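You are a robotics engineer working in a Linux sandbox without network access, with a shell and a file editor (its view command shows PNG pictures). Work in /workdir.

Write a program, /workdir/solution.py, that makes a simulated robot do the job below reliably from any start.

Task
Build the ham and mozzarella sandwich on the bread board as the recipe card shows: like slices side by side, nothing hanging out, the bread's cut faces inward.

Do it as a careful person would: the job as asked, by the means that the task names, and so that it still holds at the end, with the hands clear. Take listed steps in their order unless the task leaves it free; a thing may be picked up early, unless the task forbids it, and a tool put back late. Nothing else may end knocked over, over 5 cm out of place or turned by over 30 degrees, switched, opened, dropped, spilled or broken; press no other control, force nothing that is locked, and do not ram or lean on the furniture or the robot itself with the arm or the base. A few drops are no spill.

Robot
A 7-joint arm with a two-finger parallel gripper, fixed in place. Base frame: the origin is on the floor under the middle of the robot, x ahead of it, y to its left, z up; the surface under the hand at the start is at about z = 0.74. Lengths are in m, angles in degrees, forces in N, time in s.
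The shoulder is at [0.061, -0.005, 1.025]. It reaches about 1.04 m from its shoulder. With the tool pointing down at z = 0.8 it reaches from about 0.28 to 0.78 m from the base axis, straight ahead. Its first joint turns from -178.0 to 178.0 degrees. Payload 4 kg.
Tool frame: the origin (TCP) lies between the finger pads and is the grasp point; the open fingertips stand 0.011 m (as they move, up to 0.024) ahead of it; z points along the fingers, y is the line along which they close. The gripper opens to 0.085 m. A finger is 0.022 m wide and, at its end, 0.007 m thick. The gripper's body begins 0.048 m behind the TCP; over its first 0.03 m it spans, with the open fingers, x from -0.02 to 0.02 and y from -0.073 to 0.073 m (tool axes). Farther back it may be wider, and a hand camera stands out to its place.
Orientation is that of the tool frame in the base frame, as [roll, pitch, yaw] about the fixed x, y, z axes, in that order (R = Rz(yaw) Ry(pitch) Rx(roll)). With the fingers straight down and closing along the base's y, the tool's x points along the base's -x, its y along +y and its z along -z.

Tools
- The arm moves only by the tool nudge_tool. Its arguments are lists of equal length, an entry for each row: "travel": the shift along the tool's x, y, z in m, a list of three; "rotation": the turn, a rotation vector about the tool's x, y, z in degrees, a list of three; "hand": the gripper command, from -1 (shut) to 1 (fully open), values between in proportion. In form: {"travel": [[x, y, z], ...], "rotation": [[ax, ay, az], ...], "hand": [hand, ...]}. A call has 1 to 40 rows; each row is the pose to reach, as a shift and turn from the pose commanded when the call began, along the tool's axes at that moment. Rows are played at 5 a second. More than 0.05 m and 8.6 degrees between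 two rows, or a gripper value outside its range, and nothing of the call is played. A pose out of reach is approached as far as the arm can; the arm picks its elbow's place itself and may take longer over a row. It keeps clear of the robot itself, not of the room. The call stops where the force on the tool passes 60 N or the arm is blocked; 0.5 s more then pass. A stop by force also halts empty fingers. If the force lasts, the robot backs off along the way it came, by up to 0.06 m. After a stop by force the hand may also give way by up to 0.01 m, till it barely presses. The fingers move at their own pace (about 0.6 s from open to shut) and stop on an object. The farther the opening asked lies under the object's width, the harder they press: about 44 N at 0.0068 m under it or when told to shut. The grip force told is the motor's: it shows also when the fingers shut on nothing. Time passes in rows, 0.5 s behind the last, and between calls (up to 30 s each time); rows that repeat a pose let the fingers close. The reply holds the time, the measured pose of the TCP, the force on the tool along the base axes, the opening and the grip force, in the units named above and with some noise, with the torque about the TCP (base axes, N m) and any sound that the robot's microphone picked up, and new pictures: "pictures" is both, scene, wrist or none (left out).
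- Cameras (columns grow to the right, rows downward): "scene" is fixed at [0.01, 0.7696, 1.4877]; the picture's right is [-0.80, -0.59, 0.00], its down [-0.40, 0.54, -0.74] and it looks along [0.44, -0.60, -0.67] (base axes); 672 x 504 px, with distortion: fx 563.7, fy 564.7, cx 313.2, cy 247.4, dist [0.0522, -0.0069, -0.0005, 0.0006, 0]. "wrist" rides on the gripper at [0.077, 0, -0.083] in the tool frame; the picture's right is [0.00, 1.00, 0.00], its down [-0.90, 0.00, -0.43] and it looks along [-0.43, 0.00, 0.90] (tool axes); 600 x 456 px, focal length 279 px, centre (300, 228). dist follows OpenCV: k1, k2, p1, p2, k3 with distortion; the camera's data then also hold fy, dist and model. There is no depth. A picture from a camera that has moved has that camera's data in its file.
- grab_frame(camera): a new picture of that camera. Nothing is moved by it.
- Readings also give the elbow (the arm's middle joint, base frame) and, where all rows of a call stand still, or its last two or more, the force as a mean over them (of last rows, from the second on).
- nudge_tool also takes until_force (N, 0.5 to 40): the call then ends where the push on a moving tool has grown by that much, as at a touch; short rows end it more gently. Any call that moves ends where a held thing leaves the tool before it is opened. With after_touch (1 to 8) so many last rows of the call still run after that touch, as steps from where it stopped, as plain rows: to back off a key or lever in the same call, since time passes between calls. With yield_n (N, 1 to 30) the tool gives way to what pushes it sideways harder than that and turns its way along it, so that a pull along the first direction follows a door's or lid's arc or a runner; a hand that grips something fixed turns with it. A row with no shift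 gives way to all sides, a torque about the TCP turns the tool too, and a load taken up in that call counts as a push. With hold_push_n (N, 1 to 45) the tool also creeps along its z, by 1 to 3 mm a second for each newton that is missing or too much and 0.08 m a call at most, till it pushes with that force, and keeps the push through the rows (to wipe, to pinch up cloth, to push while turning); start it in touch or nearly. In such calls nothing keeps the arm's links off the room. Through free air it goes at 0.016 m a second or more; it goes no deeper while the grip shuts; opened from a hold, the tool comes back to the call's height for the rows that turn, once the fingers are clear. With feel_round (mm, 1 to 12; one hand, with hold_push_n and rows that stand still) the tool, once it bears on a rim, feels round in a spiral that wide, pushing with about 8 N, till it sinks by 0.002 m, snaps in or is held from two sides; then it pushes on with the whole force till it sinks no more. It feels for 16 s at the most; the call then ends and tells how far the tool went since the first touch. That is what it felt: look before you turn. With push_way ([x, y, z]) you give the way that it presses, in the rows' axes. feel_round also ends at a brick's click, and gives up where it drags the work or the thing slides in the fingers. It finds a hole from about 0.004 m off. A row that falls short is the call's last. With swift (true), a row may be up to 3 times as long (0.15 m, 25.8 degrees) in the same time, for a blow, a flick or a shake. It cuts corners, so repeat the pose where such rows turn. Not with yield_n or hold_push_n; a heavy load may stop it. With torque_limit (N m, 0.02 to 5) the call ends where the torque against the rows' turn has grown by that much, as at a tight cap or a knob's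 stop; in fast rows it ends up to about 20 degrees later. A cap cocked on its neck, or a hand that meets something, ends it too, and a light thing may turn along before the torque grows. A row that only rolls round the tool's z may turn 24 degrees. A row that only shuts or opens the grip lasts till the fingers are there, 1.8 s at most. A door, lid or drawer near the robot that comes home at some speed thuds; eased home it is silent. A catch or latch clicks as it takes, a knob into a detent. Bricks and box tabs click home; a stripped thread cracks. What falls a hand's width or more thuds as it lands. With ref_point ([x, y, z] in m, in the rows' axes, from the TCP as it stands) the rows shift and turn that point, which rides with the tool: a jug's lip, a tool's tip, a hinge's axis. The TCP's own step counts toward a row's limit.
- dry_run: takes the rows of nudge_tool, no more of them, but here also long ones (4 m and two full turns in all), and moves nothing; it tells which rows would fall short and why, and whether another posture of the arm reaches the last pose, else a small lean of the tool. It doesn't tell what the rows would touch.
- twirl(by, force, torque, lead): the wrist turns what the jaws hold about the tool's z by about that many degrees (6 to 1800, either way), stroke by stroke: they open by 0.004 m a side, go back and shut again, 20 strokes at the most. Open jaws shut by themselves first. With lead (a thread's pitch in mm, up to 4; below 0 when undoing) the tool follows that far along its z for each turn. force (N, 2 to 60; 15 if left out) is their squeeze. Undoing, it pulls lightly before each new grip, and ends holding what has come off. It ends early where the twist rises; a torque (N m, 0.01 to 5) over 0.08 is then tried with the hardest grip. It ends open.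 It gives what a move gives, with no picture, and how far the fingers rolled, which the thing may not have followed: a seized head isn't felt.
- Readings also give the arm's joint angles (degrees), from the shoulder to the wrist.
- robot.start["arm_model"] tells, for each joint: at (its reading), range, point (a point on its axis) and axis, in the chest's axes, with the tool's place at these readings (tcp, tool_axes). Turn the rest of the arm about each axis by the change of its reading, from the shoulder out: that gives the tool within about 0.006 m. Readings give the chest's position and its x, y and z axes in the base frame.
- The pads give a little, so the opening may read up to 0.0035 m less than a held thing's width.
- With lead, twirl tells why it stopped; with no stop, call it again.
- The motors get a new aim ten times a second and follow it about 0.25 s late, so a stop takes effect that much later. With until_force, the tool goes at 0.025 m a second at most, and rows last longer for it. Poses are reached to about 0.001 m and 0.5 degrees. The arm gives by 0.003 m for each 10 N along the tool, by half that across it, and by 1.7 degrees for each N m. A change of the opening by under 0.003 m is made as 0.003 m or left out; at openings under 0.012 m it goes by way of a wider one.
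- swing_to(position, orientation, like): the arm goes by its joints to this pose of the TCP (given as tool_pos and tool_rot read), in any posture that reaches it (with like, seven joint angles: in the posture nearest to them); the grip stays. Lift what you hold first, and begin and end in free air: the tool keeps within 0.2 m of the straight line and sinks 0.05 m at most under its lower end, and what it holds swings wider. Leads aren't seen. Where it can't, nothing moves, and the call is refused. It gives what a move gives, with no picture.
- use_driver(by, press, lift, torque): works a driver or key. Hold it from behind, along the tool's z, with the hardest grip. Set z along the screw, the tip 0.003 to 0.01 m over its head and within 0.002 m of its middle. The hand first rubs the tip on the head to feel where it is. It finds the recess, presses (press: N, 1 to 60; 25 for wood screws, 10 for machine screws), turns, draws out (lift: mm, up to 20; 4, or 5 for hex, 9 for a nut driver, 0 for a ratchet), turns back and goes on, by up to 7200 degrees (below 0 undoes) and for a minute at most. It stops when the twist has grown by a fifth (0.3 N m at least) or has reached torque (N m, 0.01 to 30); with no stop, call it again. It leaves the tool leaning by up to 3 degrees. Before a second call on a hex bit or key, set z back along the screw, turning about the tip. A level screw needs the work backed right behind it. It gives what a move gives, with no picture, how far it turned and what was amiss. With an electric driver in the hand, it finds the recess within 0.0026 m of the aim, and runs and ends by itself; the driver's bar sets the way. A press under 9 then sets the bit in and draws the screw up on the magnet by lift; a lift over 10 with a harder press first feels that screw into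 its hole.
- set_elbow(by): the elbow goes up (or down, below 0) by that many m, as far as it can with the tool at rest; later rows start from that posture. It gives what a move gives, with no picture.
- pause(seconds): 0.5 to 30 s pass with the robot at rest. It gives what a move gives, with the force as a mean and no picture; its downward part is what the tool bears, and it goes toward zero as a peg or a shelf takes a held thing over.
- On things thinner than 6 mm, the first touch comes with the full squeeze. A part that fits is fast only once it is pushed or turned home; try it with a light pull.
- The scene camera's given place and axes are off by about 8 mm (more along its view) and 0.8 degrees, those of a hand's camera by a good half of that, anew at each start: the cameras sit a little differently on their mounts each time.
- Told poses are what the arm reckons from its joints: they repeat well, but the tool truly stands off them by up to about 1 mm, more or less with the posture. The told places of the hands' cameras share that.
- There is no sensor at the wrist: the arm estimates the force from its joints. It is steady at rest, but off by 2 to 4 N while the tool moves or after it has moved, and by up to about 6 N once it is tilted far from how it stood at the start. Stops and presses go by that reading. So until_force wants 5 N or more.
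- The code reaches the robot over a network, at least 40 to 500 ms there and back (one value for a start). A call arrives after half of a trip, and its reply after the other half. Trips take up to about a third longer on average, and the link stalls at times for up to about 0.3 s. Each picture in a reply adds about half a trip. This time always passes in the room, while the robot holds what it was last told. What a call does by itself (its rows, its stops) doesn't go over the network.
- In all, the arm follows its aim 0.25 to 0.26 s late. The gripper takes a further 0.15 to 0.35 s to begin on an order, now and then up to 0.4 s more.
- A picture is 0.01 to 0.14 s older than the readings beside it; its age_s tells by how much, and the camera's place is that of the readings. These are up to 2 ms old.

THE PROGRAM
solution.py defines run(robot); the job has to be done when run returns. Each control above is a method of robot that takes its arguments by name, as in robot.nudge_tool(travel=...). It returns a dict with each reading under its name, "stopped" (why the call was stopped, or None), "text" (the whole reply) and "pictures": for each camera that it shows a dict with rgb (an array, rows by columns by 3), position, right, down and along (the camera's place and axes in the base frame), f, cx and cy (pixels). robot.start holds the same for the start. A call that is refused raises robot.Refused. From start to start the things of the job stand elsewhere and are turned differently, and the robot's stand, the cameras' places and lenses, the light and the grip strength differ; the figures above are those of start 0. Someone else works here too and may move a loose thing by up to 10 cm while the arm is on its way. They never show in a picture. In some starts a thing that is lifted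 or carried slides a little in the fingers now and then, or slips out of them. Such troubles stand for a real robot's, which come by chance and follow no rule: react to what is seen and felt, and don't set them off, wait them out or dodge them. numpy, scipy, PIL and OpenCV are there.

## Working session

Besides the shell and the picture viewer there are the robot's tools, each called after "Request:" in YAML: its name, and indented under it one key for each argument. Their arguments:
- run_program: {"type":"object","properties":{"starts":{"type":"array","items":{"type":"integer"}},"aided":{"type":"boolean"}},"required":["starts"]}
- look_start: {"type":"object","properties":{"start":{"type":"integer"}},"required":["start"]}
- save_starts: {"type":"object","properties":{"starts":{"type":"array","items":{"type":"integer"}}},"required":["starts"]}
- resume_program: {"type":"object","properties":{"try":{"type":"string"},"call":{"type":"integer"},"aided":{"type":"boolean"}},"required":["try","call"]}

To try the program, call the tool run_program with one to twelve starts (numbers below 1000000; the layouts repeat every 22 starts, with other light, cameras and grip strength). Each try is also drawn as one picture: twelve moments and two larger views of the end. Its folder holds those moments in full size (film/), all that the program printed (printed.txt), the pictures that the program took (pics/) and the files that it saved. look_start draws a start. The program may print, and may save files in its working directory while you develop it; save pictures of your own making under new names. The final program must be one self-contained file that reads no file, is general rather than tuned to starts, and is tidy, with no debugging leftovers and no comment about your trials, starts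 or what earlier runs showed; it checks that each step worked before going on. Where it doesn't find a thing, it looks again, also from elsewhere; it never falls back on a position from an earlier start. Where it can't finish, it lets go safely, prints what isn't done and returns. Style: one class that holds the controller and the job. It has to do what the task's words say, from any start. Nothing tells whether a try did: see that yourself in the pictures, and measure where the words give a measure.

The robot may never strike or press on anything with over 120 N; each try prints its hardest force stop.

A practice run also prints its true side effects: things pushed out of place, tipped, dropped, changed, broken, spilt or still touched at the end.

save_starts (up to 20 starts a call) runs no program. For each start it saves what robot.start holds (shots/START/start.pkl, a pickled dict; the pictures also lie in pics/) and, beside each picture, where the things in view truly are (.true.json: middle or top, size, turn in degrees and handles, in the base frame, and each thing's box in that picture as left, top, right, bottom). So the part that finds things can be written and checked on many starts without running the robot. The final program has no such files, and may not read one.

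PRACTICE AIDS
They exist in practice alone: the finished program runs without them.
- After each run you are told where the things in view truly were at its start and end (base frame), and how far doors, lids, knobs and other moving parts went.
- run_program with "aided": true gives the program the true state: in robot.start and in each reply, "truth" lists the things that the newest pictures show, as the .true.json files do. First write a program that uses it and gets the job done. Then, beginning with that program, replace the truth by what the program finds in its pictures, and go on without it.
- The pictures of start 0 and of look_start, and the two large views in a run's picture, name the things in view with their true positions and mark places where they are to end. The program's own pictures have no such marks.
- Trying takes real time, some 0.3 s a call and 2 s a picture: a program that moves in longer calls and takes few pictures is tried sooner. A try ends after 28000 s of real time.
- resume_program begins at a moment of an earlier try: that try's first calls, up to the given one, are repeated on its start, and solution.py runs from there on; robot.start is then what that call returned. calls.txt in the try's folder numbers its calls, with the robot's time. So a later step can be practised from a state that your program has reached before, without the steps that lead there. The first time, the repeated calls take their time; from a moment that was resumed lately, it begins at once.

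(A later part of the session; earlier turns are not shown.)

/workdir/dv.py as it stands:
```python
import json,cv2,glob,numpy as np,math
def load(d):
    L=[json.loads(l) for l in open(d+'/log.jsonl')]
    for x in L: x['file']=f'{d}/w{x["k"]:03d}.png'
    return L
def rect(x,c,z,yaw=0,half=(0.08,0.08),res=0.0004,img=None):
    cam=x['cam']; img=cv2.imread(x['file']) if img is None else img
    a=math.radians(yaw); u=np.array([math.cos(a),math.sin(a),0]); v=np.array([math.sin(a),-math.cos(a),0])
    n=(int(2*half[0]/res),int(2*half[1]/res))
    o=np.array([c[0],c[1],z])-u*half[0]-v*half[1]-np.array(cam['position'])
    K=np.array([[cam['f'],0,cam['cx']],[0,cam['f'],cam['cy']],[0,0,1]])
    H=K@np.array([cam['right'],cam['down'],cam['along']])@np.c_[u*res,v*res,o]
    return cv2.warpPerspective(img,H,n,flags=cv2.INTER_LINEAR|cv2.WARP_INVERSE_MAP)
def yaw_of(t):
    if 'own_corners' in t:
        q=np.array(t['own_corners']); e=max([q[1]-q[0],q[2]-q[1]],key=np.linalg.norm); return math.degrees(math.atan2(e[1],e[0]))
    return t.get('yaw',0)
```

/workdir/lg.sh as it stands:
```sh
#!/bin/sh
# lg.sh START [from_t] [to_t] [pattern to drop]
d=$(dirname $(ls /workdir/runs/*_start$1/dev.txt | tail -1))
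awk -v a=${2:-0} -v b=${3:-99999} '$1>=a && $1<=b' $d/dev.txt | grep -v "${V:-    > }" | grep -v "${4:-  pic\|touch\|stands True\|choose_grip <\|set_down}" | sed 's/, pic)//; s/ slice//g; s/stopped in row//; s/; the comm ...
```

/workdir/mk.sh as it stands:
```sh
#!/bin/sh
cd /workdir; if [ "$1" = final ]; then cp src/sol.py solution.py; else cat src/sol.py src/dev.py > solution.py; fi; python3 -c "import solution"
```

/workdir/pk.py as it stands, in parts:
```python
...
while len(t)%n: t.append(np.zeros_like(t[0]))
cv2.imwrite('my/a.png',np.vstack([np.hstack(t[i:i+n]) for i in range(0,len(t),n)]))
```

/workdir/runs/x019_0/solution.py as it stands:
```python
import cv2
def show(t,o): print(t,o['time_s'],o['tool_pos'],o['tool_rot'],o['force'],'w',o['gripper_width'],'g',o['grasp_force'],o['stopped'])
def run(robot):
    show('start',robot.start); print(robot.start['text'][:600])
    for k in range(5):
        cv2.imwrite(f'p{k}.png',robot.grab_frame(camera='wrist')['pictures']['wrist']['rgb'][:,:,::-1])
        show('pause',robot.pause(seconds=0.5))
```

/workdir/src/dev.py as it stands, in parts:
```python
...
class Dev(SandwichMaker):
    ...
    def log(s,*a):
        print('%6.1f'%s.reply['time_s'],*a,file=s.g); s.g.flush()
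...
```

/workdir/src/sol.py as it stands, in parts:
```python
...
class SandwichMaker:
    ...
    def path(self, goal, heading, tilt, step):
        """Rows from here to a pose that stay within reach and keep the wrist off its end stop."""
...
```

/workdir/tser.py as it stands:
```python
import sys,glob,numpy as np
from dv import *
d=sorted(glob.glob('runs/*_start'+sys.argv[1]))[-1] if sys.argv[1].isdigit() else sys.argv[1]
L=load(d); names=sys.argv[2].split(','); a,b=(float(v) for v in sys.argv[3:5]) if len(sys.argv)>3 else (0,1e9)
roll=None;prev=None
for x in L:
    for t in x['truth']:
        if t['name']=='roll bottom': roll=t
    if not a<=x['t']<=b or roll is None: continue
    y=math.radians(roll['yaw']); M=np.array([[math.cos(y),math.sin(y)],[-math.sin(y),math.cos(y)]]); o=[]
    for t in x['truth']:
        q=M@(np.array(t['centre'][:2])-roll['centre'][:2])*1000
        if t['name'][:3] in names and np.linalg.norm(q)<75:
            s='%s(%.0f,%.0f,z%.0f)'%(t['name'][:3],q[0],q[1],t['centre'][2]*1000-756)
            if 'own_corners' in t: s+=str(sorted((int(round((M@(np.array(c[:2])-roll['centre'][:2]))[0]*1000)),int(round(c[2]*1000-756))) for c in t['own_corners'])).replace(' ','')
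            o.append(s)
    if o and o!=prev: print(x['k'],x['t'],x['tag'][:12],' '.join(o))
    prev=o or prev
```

Request:
run_program:
  starts: [100,101,105,109,104,107]
  aided: true

```text
start 100: the program ran to its end; ended at 586 s after 364 calls; force stops 0; side effects: none; picture: runs/043_start100/film.png
truly, at the start (base frame, m): roll bottom middle [0.369, 0.488, 0.753], turned -90.0 degrees; courgette slice middle [0.539, 0.488, 0.747], turned -90.0 degrees; tomato slice middle [0.426, -0.1, 0.748], turned -37.0 degrees; tomato slice middle [0.431, -0.208, 0.748], turned 13.0 degrees; mozzarella slice middle [0.498, -0.096, 0.749]; mozzarella slice middle [0.503, -0.205, 0.749]; ham slice middle [0.576, -0.093, 0.745], its own corners [[0.547, -0.062, 0.745], [0.55, -0.126, 0.745], [0.605, -0.124, 0.745], [0.602, -0.059, 0.745]], 100% lying open; ham slice middle [0.58, -0.201, 0.745], its own corners [[0.551, -0.17, 0.745], [0.554, -0.234, 0.745], [0.609, -0.232, 0.745], [0.607, -0.167, 0.745]], 100% lying open; rocket leaf middle [0.646, -0.09, 0.745], its own corners [[0.632, -0.066, 0.745], [0.634, -0.115, 0.745], [0.66, -0.114, 0.745], [0.658, -0.065, 0.745]], 100% lying open; rocket leaf middle [0.65, -0.198, 0.745], its own corners [[0.636, -0.174, 0.746], [0.639, -0.223, 0.746], [0.664, -0.222, 0.746], [0.662, -0.173, 0.746]], 100% lying open; roll top middle [0.454, 0.488, 0.756], turned -90.0 degrees; bread board middle [0.505, 0.148, 0.748], turned 172.0 degrees; blue platter middle [0.541, -0.149, 0.745], turned -87.0 degrees
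truly, at the end (base frame, m): roll bottom middle [0.504, 0.149, 0.765], turned 172.0 degrees; courgette slice middle [0.503, 0.15, 0.778], turned 172.0 degrees; tomato slice middle [0.475, 0.154, 0.785], turned -16.0 degrees; tomato slice middle [0.532, 0.146, 0.785], turned 35.0 degrees; ham slice middle [0.467, 0.158, 0.798], its own corners [[0.502, 0.179, 0.796], [0.441, 0.189, 0.792], [0.432, 0.137, 0.792], [0.493, 0.124, 0.798]], 100% lying open; ham slice middle [0.534, 0.145, 0.798], its own corners [[0.497, 0.124, 0.795], [0.559, 0.113, 0.795], [0.569, 0.166, 0.796], [0.509, 0.176, 0.792]], 100% lying open; rocket leaf middle [0.468, 0.165, 0.802], its own corners [[0.484, 0.188, 0.8], [0.442, 0.166, 0.801], [0.452, 0.143, 0.804], [0.496, 0.165, 0.801]], 100% lying open; roll top middle [0.504, 0.15, 0.815], turned 171.0 degrees; bread board middle [0.505, 0.148, 0.748], turned 172.0 degrees; recipe card middle [0.829, 0.232, 0.873], turned -94.0 degrees; blue platter middle [0.541, -0.149, 0.745], turned -87.0 degrees; blue platter middle [0.474, 0.488, 0.745], turned -90.0 degrees
The sandwich is built.

start 101: the program ran to its end; ended at 476 s after 374 calls; force stops 0; side effects: none; picture: runs/043_start101/film.png
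truly, at the start (base frame, m): roll bottom middle [0.409, 0.464, 0.753], turned -92.0 degrees; courgette slice middle [0.579, 0.457, 0.747], turned -92.0 degrees; tomato slice middle [0.398, -0.086, 0.748], turned -47.0 degrees; tomato slice middle [0.386, -0.193, 0.748], turned 3.0 degrees; mozzarella slice middle [0.47, -0.094, 0.749]; mozzarella slice middle [0.458, -0.201, 0.749]; ham slice middle [0.547, -0.103, 0.745], its own corners [[0.523, -0.068, 0.745], [0.516, -0.131, 0.745], [0.571, -0.138, 0.745], [0.579, -0.074, 0.745]], 100% lying open; ham slice middle [0.535, -0.21, 0.745], its own corners [[0.51, -0.175, 0.745], [0.504, -0.239, 0.745], [0.558, -0.245, 0.745], [0.566, -0.181, 0.745]], 100% lying open; rocket leaf middle [0.616, -0.111, 0.745], its own corners [[0.606, -0.085, 0.745], [0.601, -0.134, 0.745], [0.627, -0.137, 0.745], [0.632, -0.088, 0.745]], 100% lying open; rocket leaf middle [0.604, -0.218, 0.745], its own corners [[0.594, -0.192, 0.746], [0.589, -0.241, 0.746], [0.614, -0.244, 0.746], [0.62, -0.195, 0.746]], 100% lying open; roll top middle [0.494, 0.46, 0.756], turned -92.0 degrees; bread board middle [0.509, 0.17, 0.748], turned 159.0 degrees; blue platter middle [0.514, 0.46, 0.745], turned -92.0 degrees; recipe card middle [0.818, 0.142, 0.873], turned -97.0 degrees
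truly, at the end (base frame, m): roll bottom middle [0.511, 0.168, 0.765], turned 159.0 degrees; courgette slice middle [0.512, 0.166, 0.778], turned 160.0 degrees; tomato slice middle [0.483, 0.177, 0.785], turned -38.0 degrees; tomato slice middle [0.538, 0.157, 0.785], turned 14.0 degrees; mozzarella slice middle [0.478, 0.178, 0.794]; ham slice middle [0.475, 0.18, 0.797], its own corners [[0.437, 0.169, 0.792], [0.492, 0.143, 0.799], [0.515, 0.192, 0.795], [0.459, 0.217, 0.79]], 100% lying open; ham slice middle [0.538, 0.155, 0.798], its own corners [[0.497, 0.143, 0.796], [0.556, 0.119, 0.796], [0.577, 0.169, 0.798], [0.52, 0.19, 0.788]], 100% lying open; roll top middle [0.512, 0.165, 0.815], turned 159.0 degrees; bread board middle [0.509, 0.17, 0.748], turned 159.0 degrees; recipe card middle [0.818, 0.142, 0.873], turned -97.0 degrees; blue platter middle [0.514, 0.46, 0.745], turned -92.0 degrees; blue platter middle [0.504, -0.152, 0.745], turned -97.0 degrees
The sandwich is built.

start 105: the program ran to its end; ended at 607 s after 474 calls; force stops 0; side effects: none; picture: runs/043_start105/film.png
truly, at the start (base frame, m): roll bottom middle [0.469, 0.55, 0.753], turned -100.0 degrees; courgette slice middle [0.636, 0.521, 0.747], turned -100.0 degrees; tomato slice middle [0.455, -0.013, 0.748], turned -42.0 degrees; tomato slice middle [0.451, -0.121, 0.748], turned 8.0 degrees; mozzarella slice middle [0.527, -0.016, 0.749]; mozzarella slice middle [0.523, -0.124, 0.749]; ham slice middle [0.605, -0.02, 0.745], its own corners [[0.579, 0.014, 0.745], [0.576, -0.05, 0.745], [0.632, -0.053, 0.745], [0.634, 0.012, 0.745]], 100% lying open; ham slice middle [0.601, -0.127, 0.745], its own corners [[0.574, -0.094, 0.745],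 [0.572, -0.158, 0.745], [0.626, -0.16, 0.745], [0.63, -0.096, 0.745]], 100% lying open; rocket leaf middle [0.675, -0.022, 0.745], its own corners [[0.663, 0.002, 0.745], [0.661, -0.046, 0.745], [0.687, -0.048, 0.745], [0.689, 0.002, 0.745]], 100% lying open; rocket leaf middle [0.67, -0.13, 0.745], its own corners [[0.658, -0.105, 0.746], [0.657, -0.154, 0.746], [0.682, -0.155, 0.746], [0.685, -0.106, 0.746]], 100% lying open; roll top middle [0.552, 0.536, 0.756], turned -100.0 degrees; bread board middle [0.515, 0.231, 0.748], turned 171.0 degrees; blue platter middle [0.566, -0.072, 0.745], turned -92.0 degrees
truly, at the end (base frame, m): roll bottom middle [0.516, 0.229, 0.765], turned 171.0 degrees; courgette slice middle [0.517, 0.228, 0.778], turned 171.0 degrees; ham slice middle [0.543, 0.223, 0.798], its own corners [[0.581, 0.242, 0.798], [0.52, 0.256, 0.796], [0.506, 0.204, 0.795], [0.567, 0.188, 0.795]], 100% lying open; ham slice middle [0.484, 0.233, 0.797], its own corners [[0.448, 0.213, 0.793], [0.506, 0.202, 0.79], [0.518, 0.254, 0.793], [0.461, 0.265, 0.791]], 98% lying open; roll top middle [0.514, 0.229, 0.814], turned 171.0 degrees; bread board middle [0.515, 0.231, 0.748], turned 171.0 degrees; blue platter middle [0.566, -0.072, 0.745], turned -92.0 degrees; blue platter middle [0.572, 0.532, 0.745], turned -100.0 degrees
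The sandwich is built.

start 109: the program ran to its end; ended at 547 s after 383 calls; force stops 0; side effects: none; picture: runs/043_start109/film.png
truly, at the start (base frame, m): roll bottom middle [0.398, 0.498, 0.753], turned -78.0 degrees; courgette slice middle [0.564, 0.533, 0.747], turned -78.0 degrees; tomato slice middle [0.418, -0.028, 0.748], turned -56.0 degrees; tomato slice middle [0.388, -0.132, 0.748], turned -6.0 degrees; mozzarella slice middle [0.487, -0.047, 0.749]; mozzarella slice middle [0.458, -0.151, 0.749]; ham slice middle [0.562, -0.069, 0.745], its own corners [[0.544, -0.03, 0.745], [0.527, -0.092, 0.745], [0.58, -0.107, 0.745], [0.598, -0.045, 0.745]], 100% lying open; ham slice middle [0.533, -0.172, 0.745], its own corners [[0.515, -0.133, 0.745], [0.498, -0.196, 0.745], [0.55, -0.21, 0.745], [0.569, -0.149, 0.745]], 100% lying open; rocket leaf middle [0.629, -0.088, 0.745], its own corners [[0.624, -0.061, 0.745], [0.611, -0.107, 0.745], [0.635, -0.115, 0.745], [0.649, -0.067, 0.745]], 100% lying open; rocket leaf middle [0.6, -0.191, 0.745], its own corners [[0.594, -0.164, 0.746], [0.581, -0.211, 0.746], [0.606, -0.218, 0.746], [0.62, -0.171, 0.746]], 100% lying open; roll top middle [0.481, 0.515, 0.756], turned -78.0 degrees; bread board middle [0.526, 0.216, 0.748], turned 20.0 degrees; blue platter middle [0.501, 0.519, 0.745], turned -78.0 degrees; blue platter middle [0.512, -0.11, 0.745], turned -106.0 degrees; recipe card middle [0.829, 0.191, 0.873], turned -84.0 degrees
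truly, at the end (base frame, m): roll bottom middle [0.523, 0.216, 0.765], turned -160.0 degrees; courgette slice middle [0.52, 0.217, 0.778], turned -160.0 degrees; tomato slice middle [0.55, 0.227, 0.785], turned -17.0 degrees; ham slice middle [0.55, 0.228, 0.797], its own corners [[0.572, 0.262, 0.794], [0.515, 0.246, 0.79], [0.529, 0.193, 0.79], [0.586, 0.21, 0.793]], 100% lying open; ham slice middle [0.494, 0.211, 0.798], its own corners [[0.52, 0.244, 0.797], [0.458, 0.23, 0.794], [0.47, 0.177, 0.798], [0.53, 0.192, 0.794]], 100% lying open; roll top middle [0.52, 0.216, 0.815], turned -160.0 degrees; bread board middle [0.526, 0.216, 0.748], turned 20.0 degrees; recipe card middle [0.829, 0.191, 0.873], turned -84.0 degrees; blue platter middle [0.512, -0.11, 0.745], turned -106.0 degrees; blue platter middle [0.501, 0.519, 0.745], turned -78.0 degrees
The sandwich is built.

start 104: the program ran to its end; ended at 437 s after 328 calls; force stops 0; side effects: none; picture: runs/043_start104/film.png
truly, at the start (base frame, m): roll bottom middle [0.534, 0.455, 0.753], turned -102.0 degrees; courgette slice middle [0.7, 0.419, 0.747], turned -102.0 degrees; tomato slice middle [0.571, -0.112, 0.748], turned -38.0 degrees; tomato slice middle [0.575, -0.22, 0.748], turned 12.0 degrees; mozzarella slice middle [0.643, -0.109, 0.749]; mozzarella slice middle [0.648, -0.217, 0.749]; ham slice middle [0.721, -0.106, 0.745], its own corners [[0.692, -0.075, 0.745], [0.695, -0.139, 0.745], [0.75, -0.137, 0.745], [0.747, -0.072, 0.745]], 100% lying open; ham slice middle [0.725, -0.214, 0.745], its own corners [[0.696, -0.182, 0.745], [0.699, -0.247, 0.745], [0.754, -0.244, 0.745], [0.752, -0.18, 0.745]], 100% lying open; rocket leaf middle [0.791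, -0.103, 0.745], its own corners [[0.777, -0.079, 0.745], [0.779, -0.128, 0.745], [0.805, -0.127, 0.745], [0.803, -0.077, 0.745]], 100% lying open; rocket leaf middle [0.795, -0.211, 0.745], its own corners [[0.781, -0.186, 0.746], [0.783, -0.235, 0.746], [0.809, -0.234, 0.746], [0.807, -0.185, 0.746]], 100% lying open; roll top middle [0.617, 0.437, 0.756], turned -102.0 degrees; bread board middle [0.666, 0.143, 0.748], turned 170.0 degrees; blue platter middle [0.637, 0.433, 0.745], turned -102.0 degrees
truly, at the end (base frame, m): roll bottom middle [0.689, 0.135, 0.765], turned 175.0 degrees; courgette slice middle [0.688, 0.135, 0.778], turned 175.0 degrees; tomato slice middle [0.66, 0.137, 0.785], turned -29.0 degrees; tomato slice middle [0.709, 0.134, 0.785], turned 29.0 degrees; mozzarella slice middle [0.606, 0.166, 0.77]; mozzarella slice middle [0.711, 0.135, 0.794]; ham slice middle [0.719, -0.102, 0.746], its own corners [[0.694, -0.07, 0.748], [0.691, -0.133, 0.745], [0.747, -0.135, 0.745], [0.747, -0.071, 0.749]], 100% lying open; ham slice middle [0.592, 0.159, 0.773], its own corners [[0.622, 0.154, 0.786], [0.611, 0.191, 0.773], [0.561, 0.175, 0.757], [0.579, 0.14, 0.756]], 72% lying open; roll top middle [0.617, 0.437, 0.756], turned -102.0 degrees; bread board middle [0.666, 0.143, 0.748], turned 170.0 degrees; blue platter middle [0.686, -0.161, 0.745], turned -88.0 degrees
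Stopped: no mozzarella slice is to be found. Not laid: mozzarella slice, ham slice, ham slice, rocket leaf, rocket leaf, roll top.

start 107: the program ran to its end; ended at 528 s after 398 calls; force stops 0; side effects: none; picture: runs/043_start107/film.png
truly, at the start (base frame, m): roll bottom middle [0.491, 0.585, 0.753], turned -98.0 degrees; courgette slice middle [0.659, 0.56, 0.747], turned -98.0 degrees; tomato slice middle [0.519, -0.017, 0.748], turned -37.0 degrees; tomato slice middle [0.525, -0.125, 0.748], turned 13.0 degrees; mozzarella slice middle [0.591, -0.012, 0.749]; mozzarella slice middle [0.598, -0.12, 0.749]; ham slice middle [0.669, -0.008, 0.745], its own corners [[0.639, 0.022, 0.745], [0.643, -0.042, 0.745], [0.698, -0.039, 0.745], [0.695, 0.026, 0.745]], 100% lying open; ham slice middle [0.675, -0.116, 0.745], its own corners [[0.645, -0.085, 0.745], [0.649, -0.149, 0.745], [0.704, -0.146, 0.745], [0.701, -0.082, 0.745]], 100% lying open; rocket leaf middle [0.739, -0.004, 0.745], its own corners [[0.724, 0.019, 0.745], [0.727, -0.029, 0.745], [0.753, -0.028, 0.745], [0.75, 0.021, 0.745]], 100% lying open; rocket leaf middle [0.745, -0.112, 0.745], its own corners [[0.73, -0.088, 0.746], [0.733, -0.137, 0.746], [0.759, -0.135, 0.746], [0.757, -0.086, 0.746]], 100% lying open; roll top middle [0.575, 0.572, 0.756], turned -98.0 degrees; bread board middle [0.555, 0.245, 0.748], turned -84.0 degrees; blue platter middle [0.635, -0.064, 0.745], turned -87.0 degrees
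truly, at the end (base frame, m): roll bottom middle [0.555, 0.246, 0.765], turned -84.0 degrees; courgette slice middle [0.555, 0.244, 0.778], turned -84.0 degrees; ham slice middle [0.557, 0.218, 0.798], its own corners [[0.527, 0.248, 0.797], [0.532, 0.185, 0.795], [0.587, 0.189, 0.797], [0.581, 0.252, 0.796]], 100% lying open; ham slice middle [0.552, 0.275, 0.797], its own corners [[0.522, 0.304, 0.795], [0.527, 0.243, 0.79], [0.581, 0.248, 0.788], [0.577, 0.308, 0.798]], 100% lying open; roll top middle [0.555, 0.247, 0.815], turned -85.0 degrees; bread board middle [0.555, 0.245, 0.748], turned -84.0 degrees; blue platter middle [0.635, -0.064, 0.745], turned -87.0 degrees
The sandwich is built.
```

```bash
cd /workdir; for s in 100 101 105 109 104 107; do echo == $s; grep " DR " runs/043_start$s/dev.txt | cut -c1-150 | grep ham; done; grep -n "DR ham 6 hang" runs/043_start104/dev.txt
```

```text
== 100
 367.3 DR ham 6 hang pic 55 tcp [-23   0] mid [-26   0] [[-30,-28,11],[-26,27,8],[-12,19,60],[-16,-26,66]] 0.25 w 0.002
 370.9 DR ham 6 down pic 56 tcp [19  0] mid [-2  0] [[-32,28,-4],[-31,-27,-5],[27,22,4],[27,-25,11]] 0.89 w 0.002
 376.1 DR ham 6 open pic 57 tcp [28  1] mid [ 2 -1] [[-30,-26,-4],[-28,29,-3],[32,-27,5],[35,24,5]] 1.0 w 0.0281
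 417.4 DR ham 7 hang pic 64 tcp [-24   0] mid [-28   0] [[-40,25,10],[-23,-28,9],[-12,-19,59],[-15,27,63]] 0.29 w 0.0029
 420.9 DR ham 7 down pic 65 tcp [19  0] mid [-1  0] [[-31,-28,-2],[-31,27,-1],[27,-22,5],[29,26,11]] 0.91 w 0.0029
 426.2 DR ham 7 open pic 66 tcp [28  0] mid [-1  1] [[-33,-25,-2],[-31,29,-3],[30,-26,4],[32,27,7]] 1.0 w 0.0275
== 101
 304.9 DR ham 6 hang pic 55 tcp [-23   0] mid [-26  -2] [[-31,-30,9],[-29,24,8],[-14,22,62],[-12,-24,65]] 0.29 w 0.0024
 307.7 DR ham 6 down pic 56 tcp [19  0] mid [-1  0] [[-32,-26,-6],[-30,28,-2],[28,-26,9],[29,21,9]] 0.93 w 0.0024
 311.7 DR ham 6 open pic 57 tcp [28  0] mid [-2 -1] [[-33,-26,-8],[-31,28,-3],[29,-28,2],[30,24,7]] 0.99 w 0.0275
 343.0 DR ham 7 hang pic 64 tcp [-23  -1] mid [-25  -3] [[-33,-32,11],[-23,22,9],[-12,-25,63],[-14,24,66]] 0.24 w 0.0027
 345.9 DR ham 7 down pic 65 tcp [19  1] mid [-1  1] [[-32,-26,0],[-29,29,-2],[29,-24,7],[30,24,13]] 0.94 w 0.0027
 349.9 DR ham 7 open pic 66 tcp [28  0] mid [-2  0] [[-34,-26,-1],[-32,29,-2],[30,-27,-1],[31,26,5]] 1.0 w 0.0279
== 105
 339.4 DR ham 6 hang pic 69 tcp [-23   0] mid [-24  -2] [[-26,23,7],[-25,-32,10],[-13,-22,62],[-14,25,65]] 0.2 w 0.0027
 342.3 DR ham 6 down pic 70 tcp [19  0] mid [-1  0] [[-32,-26,-6],[-29,28,-3],[26,-24,8],[29,24,13]] 0.89 w 0.0027
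 346.4 DR ham 6 open pic 71 tcp [28  0] mid [3 0] [[-29,-26,-2],[-27,28,-2],[31,-28,-7],[36,26,-3]] 0.99 w 0.0275
 377.3 DR ham 7 hang pic 78 tcp [-24   0] mid [-28   0] [[-36,29,9],[-27,-27,9],[-13,20,59],[-18,-25,66]] 0.25 w 0.0019
 380.2 DR ham 7 down pic 79 tcp [19 -1] mid [-1  0] [[-32,27,-3],[-31,-27,-1],[28,22,5],[26,-25,13]] 0.96 w 0.0019
 384.2 DR ham 7 open pic 80 tcp [29  0] mid [-2  0] [[-34,-27,-2],[-32,28,-3],[29,-28,3],[31,25,6]] 1.0 w 0.0281
== 109
 353.7 DR ham 6 hang pic 57 tcp [-22   0] mid [-25   1] [[-28,28,10],[-28,-28,10],[-18,-26,64],[-14,25,64]] 0.21 w 0.0029
 357.0 DR ham 6 down pic 58 tcp [19  0] mid [-1  1] [[-31,-26,-4],[-30,29,-3],[27,-25,10],[29,25,11]] 0.92 w 0.0029
 361.7 DR ham 6 open pic 59 tcp [28  0] mid [1 1] [[-32,-24,-5],[-29,30,-2],[29,-28,-3],[35,25,2]] 1.0 w 0.0279
 397.2 DR ham 7 hang pic 66 tcp [-23   0] mid [-26   1] [[-29,28,10],[-27,-27,11],[-17,-26,64],[-13,26,65]] 0.2 w 0.0029
 400.5 DR ham 7 down pic 67 tcp [19  0] mid [-2  2] [[-30,29,-2],[-32,-24,0],[27,-24,10],[29,25,11]] 0.95 w 0.0029
 405.2 DR ham 7 open pic 68 tcp [28  0] mid [-2  1] [[-32,29,-3],[-34,-24,-1],[28,-26,-1],[31,27,6]] 1.0 w 0.0279
== 104
 305.9 DR ham 6 hang pic 55 tcp [-23   1] mid [-23   0] [[-28,-28,17],[-23,26,17],[-12,24,55],[-10,-24,54]] 0.23 w 0.0023
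 309.0 DR ham 6 down pic 56 tcp [18 -1] mid [ 3 -1] [[-25,-27,0],[-22,28,1],[27,-25,-1],[27,22,1]] 0.83 w 0.0023
 313.4 DR ham 6 open pic 57 tcp [28  1] mid [45 -3] [[15,-3,-11],[32,-37,-24],[55,18,-41],[78,-13,-40]] 0.72 w 0.0275
 353.1 DR ham 6 hang pic 65 tcp [-23  -1] mid [-25  -2] [[-29,-31,-41],[-22,24,-42],[-19,-26,13],[-15,24,15]] 0.16 w 0.0027
 356.2 DR ham 6 down pic 66 tcp [19  0] mid [-2  1] [[-33,-27,-52],[-30,29,-52],[25,-24,-40],[28,24,-39]] 0.89 w 0.0027
 360.5 DR ham 6 open pic 67 tcp [28  0] mid [3 1] [[-31,-26,-52],[-27,30,-52],[32,-29,-48],[36,24,-49]] 1.0 w 0.0275
== 107
 317.4 DR ham 6 hang pic 55 tcp [-24  -1] mid [-24  -2] [[-27,-31,11],[-24,24,9],[-16,-27,65],[-14,23,64]] 0.18 w 0.0033
 320.4 DR ham 6 down pic 56 tcp [19  0] mid [-1  1] [[-31,-25,-5],[-28,29,-6],[28,-25,11],[30,24,12]] 0.89 w 0.0033
 324.6 DR ham 6 open pic 57 tcp [28  0] mid [0 0] [[-31,-26,-7],[-29,28,-6],[31,-29,1],[33,25,0]] 1.0 w 0.0279
 354.2 DR ham 7 hang pic 64 tcp [-23   0] mid [-27   0] [[-33,-28,10],[-31,27,9],[-16,-25,63],[-15,24,65]] 0.26 w 0.0033
 357.2 DR ham 7 down pic 65 tcp [19  0] mid [-1  0] [[-33,-26,-2],[-29,29,-3],[26,-25,9],[28,23,12]] 0.91 w 0.0033
 361.4 DR ham 7 open pic 66 tcp [28  0] mid [0 0] [[-32,-27,-2],[-30,29,-3],[31,-27,1],[33,27,1]] 1.0 w 0.0279
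306: 305.9 DR ham 6 hang pic 55 tcp [-23   1] mid [-23   0] [[-28,-28,17],[-23,26,17],[-12,24,55],[-10,-24,54]] 0.23 w 0.0023
358: 353.1 DR ham 6 hang pic 65 tcp [-23  -1] mid [-25  -2] [[-29,-31,-41],[-22,24,-42],[-19,-26,13],[-15,24,15]] 0.16 w 0.0027
```

```bash
cd /workdir; V=zzz ./lg.sh 104 262 335 | cut -c1-200 | head -90
```

```text
 262.8 > move<carry<advance 4 miss [-.8 -.2 0. ] F .0 cmd 48.2 w 48.7 g 1.5
 262.8 in_hand 0 w .0487 g 1.5 z .7778 true-[-.3 -.6] yaw 0 z .779 
 265.3 > move<carry<advance 8 miss [-1. .1 -.2] F .7 cmd 48.2 w 48.7 g 1.4
 266.7 > move<carry<advance 4 miss [ .4 .3 -.1] F -.7 cmd 48.2 w 48.7 g 1.6
 268.3 > move<carry<advance 5 miss [-.4 .4 0. ] F .2 cmd 48.2 w 48.7 g 1.8
 268.3 in_hand 0 w .0487 g 1.8 z .8078 true-[ 1.7 -.4] yaw 0 z .807 
 277.8 > hand<view<carry 4 miss [0. .1 0. ] F -1.0 cmd 85.0 w 84.8 g .1
 279.3 > move<view<carry 4 miss [-.2 .3 .2] F -.6 cmd 85.0 w 84.8 g .0
 280.5 > move<view<locate 2 miss [-.1 .1 0. ] F -1.7 cmd 85.0 w 84.8 g .0
 280.5 locate (<mozzarella [.6933 .1401] yaw -0 base .7888 fit 1.00 | true-[ .7 -1.1] yaw 0 z .794 > w .0848 g .0 F -1.7
 280.5 ACCEPT <mozzarella [.6933 .1401] yaw -0 base .7888 fit 1.00 | true-[ .7 -1.1] yaw 0 z .794 > SEAT true-[-1.7 .1] yaw 0 z .794 
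 283.9 > move<view<locate 11 miss [-1.4 -.3 .6] F .6 cmd 85.0 w 84.8 g .0
 283.9 locate (<ham [ .7244 -.2127] yaw 93 base .7438 fit 1.00 | true-[-1.3 -.5] yaw -0 z .745 op 1.0> w .0848 g .0 F .6
 286.3 > move<lower_around<advance 4 miss [ .7 .5 -.5] F .2 cmd 28.0 w 27.9 g .0
 292.7 lower_around (<G [ .7233 -.187 ] h 3 t 0 s -1>, .7459) w .0283 g .4 F .5
 293.7 > rise<close_on<advance 2 miss [ .3 -.2 2.2] F 4.2 cmd 28.0 w 28.3 g .3
 295.7 > hand<close_on<advance 4 miss [ 1. -1.3 1.2] F 4.9 cmd .0 w 2.7 g 34.9
 295.7 close_on True w .0027 g 34.9 F 4.9
 297.8 > move<carry<advance 7 miss [-.7 .8 -3.1] F .5 cmd .0 w 2.7 g 34.8
 297.8 in_hand 0 w .0027 g 34.8 z .8328 true-[ 1.4 -3. ] yaw -5 z .813 op .31
 301.0 > move<carry<advance 12 miss [.8 .6 .4] F 1.4 cmd .0 w 2.3 g 34.8
 302.5 > move<carry<advance 4 miss [-.1 -.6 -.2] F .4 cmd .0 w 2.3 g 34.8
 304.5 > move<carry<advance 7 miss [-.7 -0. -.2] F 1.9 cmd .0 w 2.3 g 33.8
 304.5 in_hand 0 w .0023 g 33.8 z .8713 true-[ .7 -2.2] yaw -4 z .854 op .28
 305.9 DR ham 6 hang pic 55 tcp [-23 1] mid [-23 0] [[-28,-28,17],[-23,26,17],[-12,24,55],[-10,-24,54]] .23 w .0023
 309.0 DR ham 6 down pic 56 tcp [18 -1] mid [ 3 -1] [[-25,-27,0],[-22,28,1],[27,-25,-1],[27,22,1]] .83 w .0023
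 313.4 DR ham 6 open pic 57 tcp [28 1] mid [45 -3] [[15,-3,-11],[32,-37,-24],[55,18,-41],[78,-13,-40]] .72 w .0275
 317.3 > hand<view<carry 4 miss [-.1 0. 0. ] F -.1 cmd 85.0 w 85.3 g .0
 320.0 > move<view<carry 10 miss [ .2 .2 -.1] F -1.3 cmd 85.0 w 85.3 g .1
 321.3 > move<view<locate 2 miss [ .1 -0. .4] F -.6 cmd 85.0 w 85.3 g .1
 321.3 stands False w .0853 g .1 F -.6
 321.3 lies_rumpled False w .0853 g .1 F -.6
 324.4 > move<view<locate 11 miss [-.5 -.3 0. ] F 1.7 cmd 85.0 w 85.3 g .1
 324.4 stands False w .0853 g .1 F 1.7
 324.4 lies_rumpled False w .0853 g .1 F 1.7
 328.1 > move<view<locate 14 miss [-.6 -.7 -.6] F .2 cmd 85.0 w 85.3 g .1
 328.1 locate (<ham [ .7198 -.1047] yaw 93 base .7438 fit 1.00 | true-[-1.3 -1.1] yaw 0 z .745 op 1.0> w .0853 g .1 F .2
 330.1 > move<lower_around<advance 3 miss [-.2 .8 .6] F -.1 cmd 28.0 w 28.3 g .1
```

```bash
cd /workdir; cat > wk.py <<'E'
import sys,glob,cv2,numpy as np
# wk.py cols size x0 y0 x1 y1 dir:n,n,n ...   (dev pictures wNNN.png)
n,sz,x0,y0,x1,y1=map(int,sys.argv[1:7]); t=[]
for a in sys.argv[7:]:
    d,ks=a.split(':')
    for k in ks.split(','):
        im=cv2.imread(f'runs/{d}/w{int(k):03d}.png')[y0:y1,x0:x1]
        im=cv2.resize(im,(sz,sz*(y1-y0)//(x1-x0)),interpolation=cv2.INTER_AREA if sz<x1-x0 else cv2.INTER_CUBIC)
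        cv2.putText(im,d[-3:]+' '+k,(4,16),0,0.5,(255,0,255),1); t.append(im)
while len(t)%n: t.append(np.zeros_like(t[0]))
cv2.imwrite('my/a.png',np.vstack([np.hstack(t[i:i+n]) for i in range(0,len(t),n)]))
E
python3 wk.py 6 250 180 130 420 400 043_start104:52,53,54,55,56,57 043_start107:52,53,54,55,56,57 043_start109:54,55,56,57,58,59; grep -B12 "DR ham 6 hang" runs/043_start104/dev.txt | head -0; awk '$1>284 && $1<296' runs/043_start104/dev.txt | cut -c1-170
```

```text
 286.3    > move<lower_around<advance 4 miss [ 0.7  0.5 -0.5] F 0.2 cmd 28.0 w 27.9 g 0.0
 286.3   pic 52 lower_around<advance<run ham slice
 288.6    > descend<touch<lower_around 7 miss [-0.5  0.   0.6] F 2.0 cmd 28.0 w 27.9 g 0.0
 289.6    > move<touch<lower_around 2 miss [ 0.8  0.  -0.1] F 2.4 cmd 28.0 w 27.9 g 0.1
 290.6    > move<touch<lower_around 2 miss [-0.1 -0.8 -0.3] F 0.6 cmd 28.0 w 27.9 g 0.1
 291.6    > touch<lower_around<advance 2 miss [ 0.  -0.6  3.9] F 5.5 cmd 28.0 w 28.3 g 0.5
 292.7    > rise<touch<lower_around 2 miss [-0.6  0.6 -3.8] F 0.5 cmd 28.0 w 28.3 g 0.4
 292.7 touch 0.7459 w 0.0283 g 0.4 F 0.5
 292.7 lower_around (<G [ 0.7233 -0.187 ] h 3 t 0 s -1>, 0.7459) w 0.0283 g 0.4 F 0.5
 293.7    > rise<close_on<advance 2 miss [ 0.3 -0.2  2.2] F 4.2 cmd 28.0 w 28.3 g 0.3
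 295.7    > hand<close_on<advance 4 miss [ 1.  -1.3  1.2] F 4.9 cmd 0.0 w 2.7 g 34.9
 295.7 close_on True w 0.0027 g 34.9 F 4.9
```

View /workdir/my/a.png

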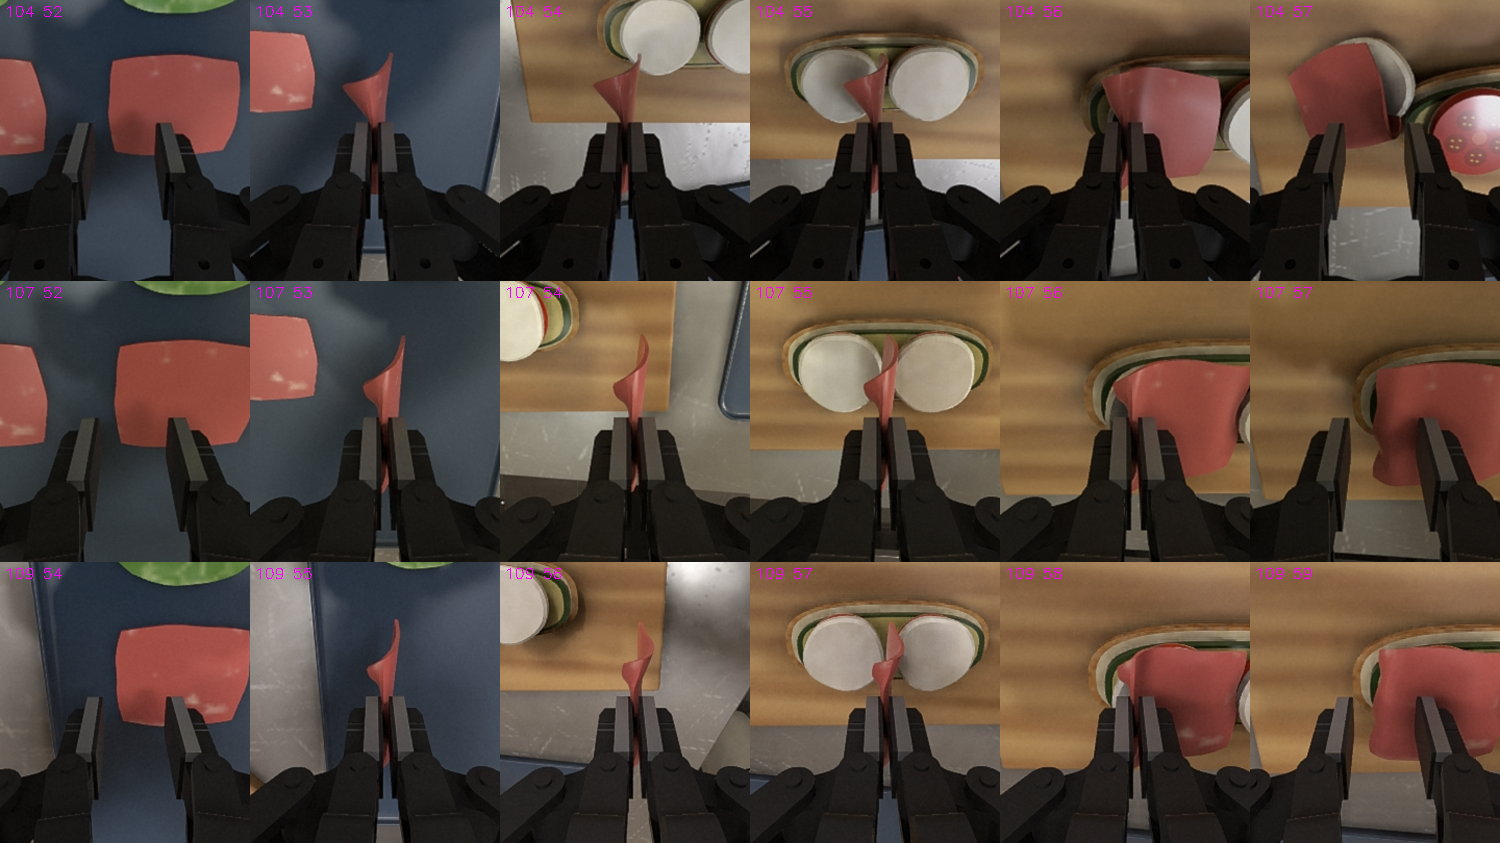

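```bash
cd /workdir; cat > hp.py <<'E'
import sys,glob,json,math,numpy as np,cv2
from scipy.spatial.transform import Rotation as Ro
sys.path.insert(0,'src'); import sol
S=sol.SandwichMaker
def items(name='ham slice',pat='runs/0[2-9]*_start*'):
    for d in sorted(glob.glob(pat)):
        try: L=[json.loads(l) for l in open(d+'/log.jsonl')]
        except Exception: continue
        for x in L:
            if 'tool' not in x or 'tag' not in x: continue
            tcp,rot,w,g=x['tool']
            if w>0.006 or w<0.0012 or not x['tag'].startswith('carry'): continue
            R=Ro.from_euler('xyz',rot,degrees=True); tip=np.array(tcp)+R.apply([0,0,S.tip(0)])
            T=[t for t in x['truth'] if t['name']==name and np.linalg.norm(t['centre']-tip)<0.035 and t['centre'][2]>tip[2]-0.035]
            if not T: continue
            q=R.inv().apply(np.array(T[0]['own_corners'])-tip)*1000; q=q[np.argsort(q[:,2])]
            yield d,x,q,tip,R
if __name__=='__main__':
    prev=None
    for d,x,q,tip,R in items(sys.argv[1]):
        if prev==(d,x['k']-1): prev=None; continue
        prev=(d,x['k'])
        print(d[5:].replace('_start','_'),x['k'],'w%.1f'%(x['tool'][2]*1000),'end %.0f %.0f hem %.0f %.0f'%tuple(q[:,2]),end=' | ')
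E
python3 hp.py "ham slice" | fold -w 220
```

```text
020_0 47 w2.5 end -3 -3 hem 51 51 | 020_0 54 w2.7 end -2 -2 hem 50 51 | 020_11 49 w2.9 end -4 -3 hem 51 52 | 020_11 54 w2.9 end -4 -3 hem 51 52 | 020_16 47 w3.2 end -4 -4 hem 49 51 | 020_16 54 w2.8 end -4 -3 hem 51 51 | 
020_2 51 w2.8 end -4 -2 hem 49 50 | 020_2 56 w2.8 end -5 -3 hem 49 52 | 020_4 61 w2.3 end 5 10 hem 43 46 | 020_4 65 w2.9 end -4 -2 hem 50 51 | 020_4 80 w3.5 end -3 -1 hem 42 43 | 030_1 59 w2.8 end -7 -3 hem 49 53 | 030_1
 65 w3.2 end -5 -3 hem 50 51 | 030_11 61 w2.9 end -4 -2 hem 50 51 | 030_11 67 w2.9 end -4 -1 hem 51 52 | 030_14 55 w2.7 end -4 -4 hem 51 51 | 030_14 61 w2.7 end -5 -1 hem 50 51 | 030_16 55 w3.2 end -4 -2 hem 49 51 | 030_
16 61 w3.2 end -5 -4 hem 47 51 | 030_5 58 w2.8 end -6 -3 hem 50 52 | 030_5 66 w2.8 end -4 -2 hem 50 51 | 030_7 56 w2.7 end -6 -3 hem 50 53 | 030_7 62 w2.7 end -3 -2 hem 50 52 | 031_10 57 w3.2 end -4 -3 hem 50 52 | 031_10
 65 w3.2 end -3 -2 hem 50 52 | 031_12 66 w2.6 end -4 -3 hem 52 52 | 031_12 72 w2.6 end -4 -3 hem 52 52 | 031_13 53 w2.7 end -4 -3 hem 50 51 | 031_13 59 w2.7 end -4 -3 hem 50 52 | 031_15 53 w2.4 end -4 1 hem 49 54 | 031_1
5 59 w2.8 end -4 -4 hem 50 51 | 031_3 53 w2.9 end -4 -2 hem 51 51 | 031_3 59 w2.9 end -4 -3 hem 49 54 | 031_6 55 w2.4 end 6 7 hem 42 44 | 031_6 64 w2.4 end -5 -3 hem 50 52 | 031_8 57 w2.5 end -5 -4 hem 50 51 | 031_8 63 w
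2.9 end -4 -4 hem 48 52 | 031_9 53 w2.8 end -7 -4 hem 50 52 | 031_9 59 w2.8 end -4 -3 hem 50 52 | 035_13 53 w2.7 end -5 -4 hem 50 51 | 035_13 59 w2.7 end -4 -4 hem 49 50 | 035_15 53 w2.8 end -5 -4 hem 50 51 | 035_15 59 w
2.8 end -5 -3 hem 50 52 | 035_17 53 w2.8 end -4 -2 hem 50 51 | 035_17 59 w2.8 end -6 -3 hem 49 52 | 035_18 53 w2.3 end -4 -3 hem 50 51 | 035_18 59 w2.8 end -4 -1 hem 51 52 | 035_19 53 w2.7 end -5 -4 hem 50 50 | 035_19 59
 w2.3 end -3 -1 hem 51 53 | 035_20 55 w2.8 end -4 -1 hem 50 51 | 035_20 61 w2.8 end -4 -3 hem 49 52 | 035_21 53 w2.7 end -6 -3 hem 49 52 | 035_21 59 w2.7 end -4 -2 hem 50 50 | 035_6 59 w2.7 end -8 -4 hem 48 52 | 035_6 65
 w2.4 end -6 -3 hem 50 53 | 041_1 65 w2.8 end -6 -4 hem 50 52 | 041_1 71 w2.8 end -5 -0 hem 50 51 | 041_12 53 w2.6 end -3 -3 hem 50 53 | 041_12 59 w2.6 end -4 -3 hem 50 52 | 041_15 53 w2.8 end -4 -3 hem 51 51 | 041_15 59
 w2.8 end -4 -4 hem 51 51 | 041_18 53 w2.3 end -6 -2 hem 50 53 | 041_18 59 w2.8 end -4 -2 hem 51 51 | 041_19 55 w2.7 end -4 -3 hem 50 50 | 041_19 61 w2.7 end -5 -2 hem 51 51 | 041_4 57 w2.3 end -6 -3 hem 50 52 | 041_4 65
 w2.3 end -6 -3 hem 49 52 | 043_100 53 w2.3 end -6 -2 hem 50 54 | 043_100 62 w2.9 end -5 -1 hem 51 51 | 043_101 53 w2.7 end -4 -3 hem 51 52 | 043_101 62 w2.7 end -4 -1 hem 50 51 | 043_104 53 w2.7 end 6 7 hem 42 44 | 043_
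104 63 w2.7 end -4 -3 hem 50 51 | 043_105 67 w2.7 end -4 -2 hem 50 52 | 043_105 76 w2.4 end -5 -2 hem 50 54 | 043_107 53 w3.3 end -4 -4 hem 49 50 | 043_107 62 w3.3 end -4 -2 hem 51 52 | 043_109 55 w3.2 end -4 -2 hem 50 5
2 | 043_109 64 w3.2 end -5 -3 hem 49 51 | 
```

```bash
cd /workdir; for s in 100 101; do echo == $s; python3 tser.py runs/043_start$s ham,moz 0 1e4 | awk '$1>=55' | sed 's/\[[^]]*\]//g' | cut -c1-120 | awk '{k=$4$5$6$7$8$9; if(k!=p)print; p=k}'; done; for s in 100 101 105 109 107; do echo == $s; grep " DR " runs/043_start$s/dev.txt | cut -c11-150 | grep roc; done
```

```text
== 100
55 367.3 _note<drape< moz(-27,-1,z38) moz(29,-1,z38) ham(2,-2,z82)
56 370.9 _note<drape< moz(-27,-1,z38) moz(31,-1,z38) ham(26,-1,z44)
57 376.1 _note<drape< moz(-27,-1,z38) moz(34,-0,z38) ham(30,-3,z44)
64 417.4 _note<drape< moz(-27,-1,z38) moz(34,-0,z38) ham(30,-3,z44) ham(-55,-1,z81)
65 420.9 _note<drape< moz(-27,-1,z38) moz(34,-0,z38) ham(30,-3,z44) ham(-29,-1,z45)
66 426.2 _note<drape< moz(-27,-1,z38) moz(34,-0,z38) ham(30,-3,z44) ham(-29,-0,z44)
74 468.8 _note<drape< moz(-28,-1,z38) moz(34,-0,z38) ham(31,-3,z44) ham(-29,-0,z44)
75 474.0 _note<drape< moz(-28,-1,z38) moz(34,-0,z38) ham(38,-4,z42) ham(-29,-0,z42)
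91 577.0 view<carry<a moz(-28,-1,z38) moz(35,-0,z38) ham(38,-4,z42) ham(-30,-0,z42)
== 101
55 304.9 _note<drape< moz(-28,1,z38) moz(30,2,z38) ham(2,-0,z81)
56 307.7 _note<drape< moz(-28,1,z38) moz(31,2,z38) ham(27,2,z45)
57 311.7 _note<drape< moz(-28,1,z38) moz(32,3,z38) ham(27,1,z43)
64 343.0 _note<drape< moz(-28,1,z38) moz(32,3,z38) ham(27,1,z43) ham(-53,-2,z82)
65 345.9 _note<drape< moz(-28,1,z38) moz(32,3,z38) ham(27,1,z43) ham(-29,2,z45)
66 349.9 _note<drape< moz(-29,1,z38) moz(32,3,z38) ham(27,1,z43) ham(-30,2,z43)
74 383.4 _note<drape< moz(-29,1,z38) moz(32,3,z38) ham(32,1,z43) ham(-30,2,z43)
75 387.4 _note<drape< moz(-29,1,z38) moz(34,2,z38) ham(37,1,z42) ham(-30,2,z43)
84 427.4 _note<drape< moz(-29,1,z38) moz(34,2,z38) ham(37,1,z42) ham(-29,2,z43)
91 469.6 view<carry<a moz(-30,2,z38) moz(34,2,z38) ham(38,2,z41) ham(-30,2,z42)
== 100
roc 8 hang pic 73 tcp [-25   0] mid [-38  -3] [[-57,7,42],[-55,-18,47],[-22,-10,59],[-25,7,69]] 0.89 w 0.0023
roc 8 down pic 74 tcp [17  0] mid [ 3 -3] [[-19,7,1],[-16,-19,2],[19,-10,5],[16,7,15]] 0.96 w 0.0023
roc 8 open pic 75 tcp [26  0] mid [ 7 -8] [[-20,-9,1],[-7,-31,1],[28,-6,1],[20,13,11]] 1.0 w 0.0284
roc 9 hang pic 82 tcp [-25   1] mid [-43  -2] [[-66,9,53],[-63,-17,53],[-25,-10,64],[-25,12,70]] 0.98 w 0.002
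roc 9 down pic 83 tcp [17 -1] mid [-2 -3] [[-25,7,1],[-22,-18,2],[17,-11,11],[16,10,17]] 1.0 w 0.002
roc 9 open pic 84 tcp [25 -1] mid [-3  0] [[-27,-9,2],[-25,16,2],[19,-13,5],[17,9,13]] 1.0 w 0.0284
== 101
roc 8 hang pic 73 tcp [-25   1] mid [-38  -1] [[-57,11,51],[-58,-15,54],[-22,-10,59],[-22,12,59]] 0.94 w 0.0024
roc 8 down pic 74 tcp [17  1] mid [ 4 -2] [[-16,10,1],[-16,-16,3],[20,12,5],[20,-11,6]] 0.94 w 0.0024
roc 8 open pic 75 tcp [25  0] mid [ 5 -1] [[-20,-13,2],[-17,13,2],[24,-13,2],[26,11,6]] 1.0 w 0.0286
roc 9 hang pic 82 tcp [-26   0] mid [-33  -4] [[-43,5,30],[-44,-20,34],[-25,-12,66],[-26,11,73]] 0.55 w 0.0024
roc 9 down pic 83 tcp [17  0] mid [ 4 -3] [[-16,8,2],[-15,-18,3],[17,-12,13],[17,11,20]] 0.85 w 0.0024
roc 9 open pic 84 tcp [26  0] mid [ 2 -2] [[-20,-14,2],[-20,10,2],[23,-13,9],[20,10,17]] 1.0 w 0.0286
== 105
roc 8 hang pic 87 tcp [-25   0] mid [-35  -3] [[-52,6,38],[-50,-19,41],[-25,-11,66],[-25,13,72]] 0.74 w 0.0024
roc 8 down pic 88 tcp [17  0] mid [ 4 -2] [[-16,8,2],[-14,-17,4],[17,-11,13],[17,12,19]] 0.79 w 0.0024
roc 8 open pic 89 tcp [26  0] mid [ 3 -1] [[-20,9,3],[-18,-16,3],[24,-11,8],[19,13,17]] 1.0 w 0.0284
roc 9 hang pic 116 tcp [-25   0] mid [-32   3] [[-43,-5,30],[-43,21,34],[-25,8,64],[-25,-12,72]] 0.55 w 0.0024
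roc 9 down pic 117 tcp [17 -1] mid [5 2] [[-14,18,1],[-15,-7,3],[17,8,12],[17,-12,20]] 0.81 w 0.0024
roc 9 open pic 118 tcp [26 -1] mid [1 5] [[-23,-4,3],[-19,21,0],[24,12,7],[17,-11,15]] 1.0 w 0.0284
== 109
roc 8 hang pic 75 tcp [-26   0] mid [-38  -2] [[-57,6,42],[-56,-19,49],[-22,-7,59],[-25,12,69]] 0.85 w 0.0029
roc 8 down pic 76 tcp [16  0] mid [ 3 -2] [[-19,8,3],[-17,-18,5],[19,-7,7],[16,12,16]] 0.91 w 0.0029
roc 8 open pic 77 tcp [26  0] mid [ 4 -7] [[-22,-4,3],[-13,-27,2],[25,-7,4],[19,12,14]] 1.0 w 0.0279
roc 9 hang pic 84 tcp [-26   0] mid [-42  -2] [[-62,-16,47],[-63,9,49],[-24,-13,62],[-25,9,71]] 0.98 w 0.0025
roc 9 down pic 85 tcp [17 -1] mid [-1 -3] [[-22,-17,6],[-23,9,8],[19,-14,8],[18,9,17]] 1.0 w 0.0025
roc 9 open pic 86 tcp [26  0] mid [-4  3] [[-29,-5,2],[-24,21,3],[17,-12,4],[16,10,15]] 1.0 w 0.0283
== 107
roc 8 hang pic 75 tcp [-25   0] mid [-34  -2] [[-50,7,34],[-49,-19,37],[-22,-9,57],[-25,10,69]] 0.74 w 0.0024
roc 8 down pic 76 tcp [17  1] mid [ 4 -2] [[-17,7,2],[-15,-18,1],[20,-9,4],[17,9,16]] 0.96 w 0.0024
roc 8 open pic 77 tcp [25  0] mid [ 5 -4] [[-21,-1,2],[-13,-26,1],[28,-7,1],[20,14,12]] 1.0 w 0.0285
roc 9 hang pic 84 tcp [-25   0] mid [-43  -2] [[-65,8,51],[-62,-17,51],[-24,-12,64],[-24,11,70]] 1.0 w 0.0024
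roc 9 down pic 85 tcp [16  1] mid [-2 -2] [[-24,9,2],[-23,-16,2],[17,-12,10],[16,11,16]] 1.0 w 0.0024
roc 9 open pic 86 tcp [26  0] mid [0 1] [[-25,-9,2],[-22,16,2],[22,-13,6],[19,10,14]] 1.0 w 0.0285
```

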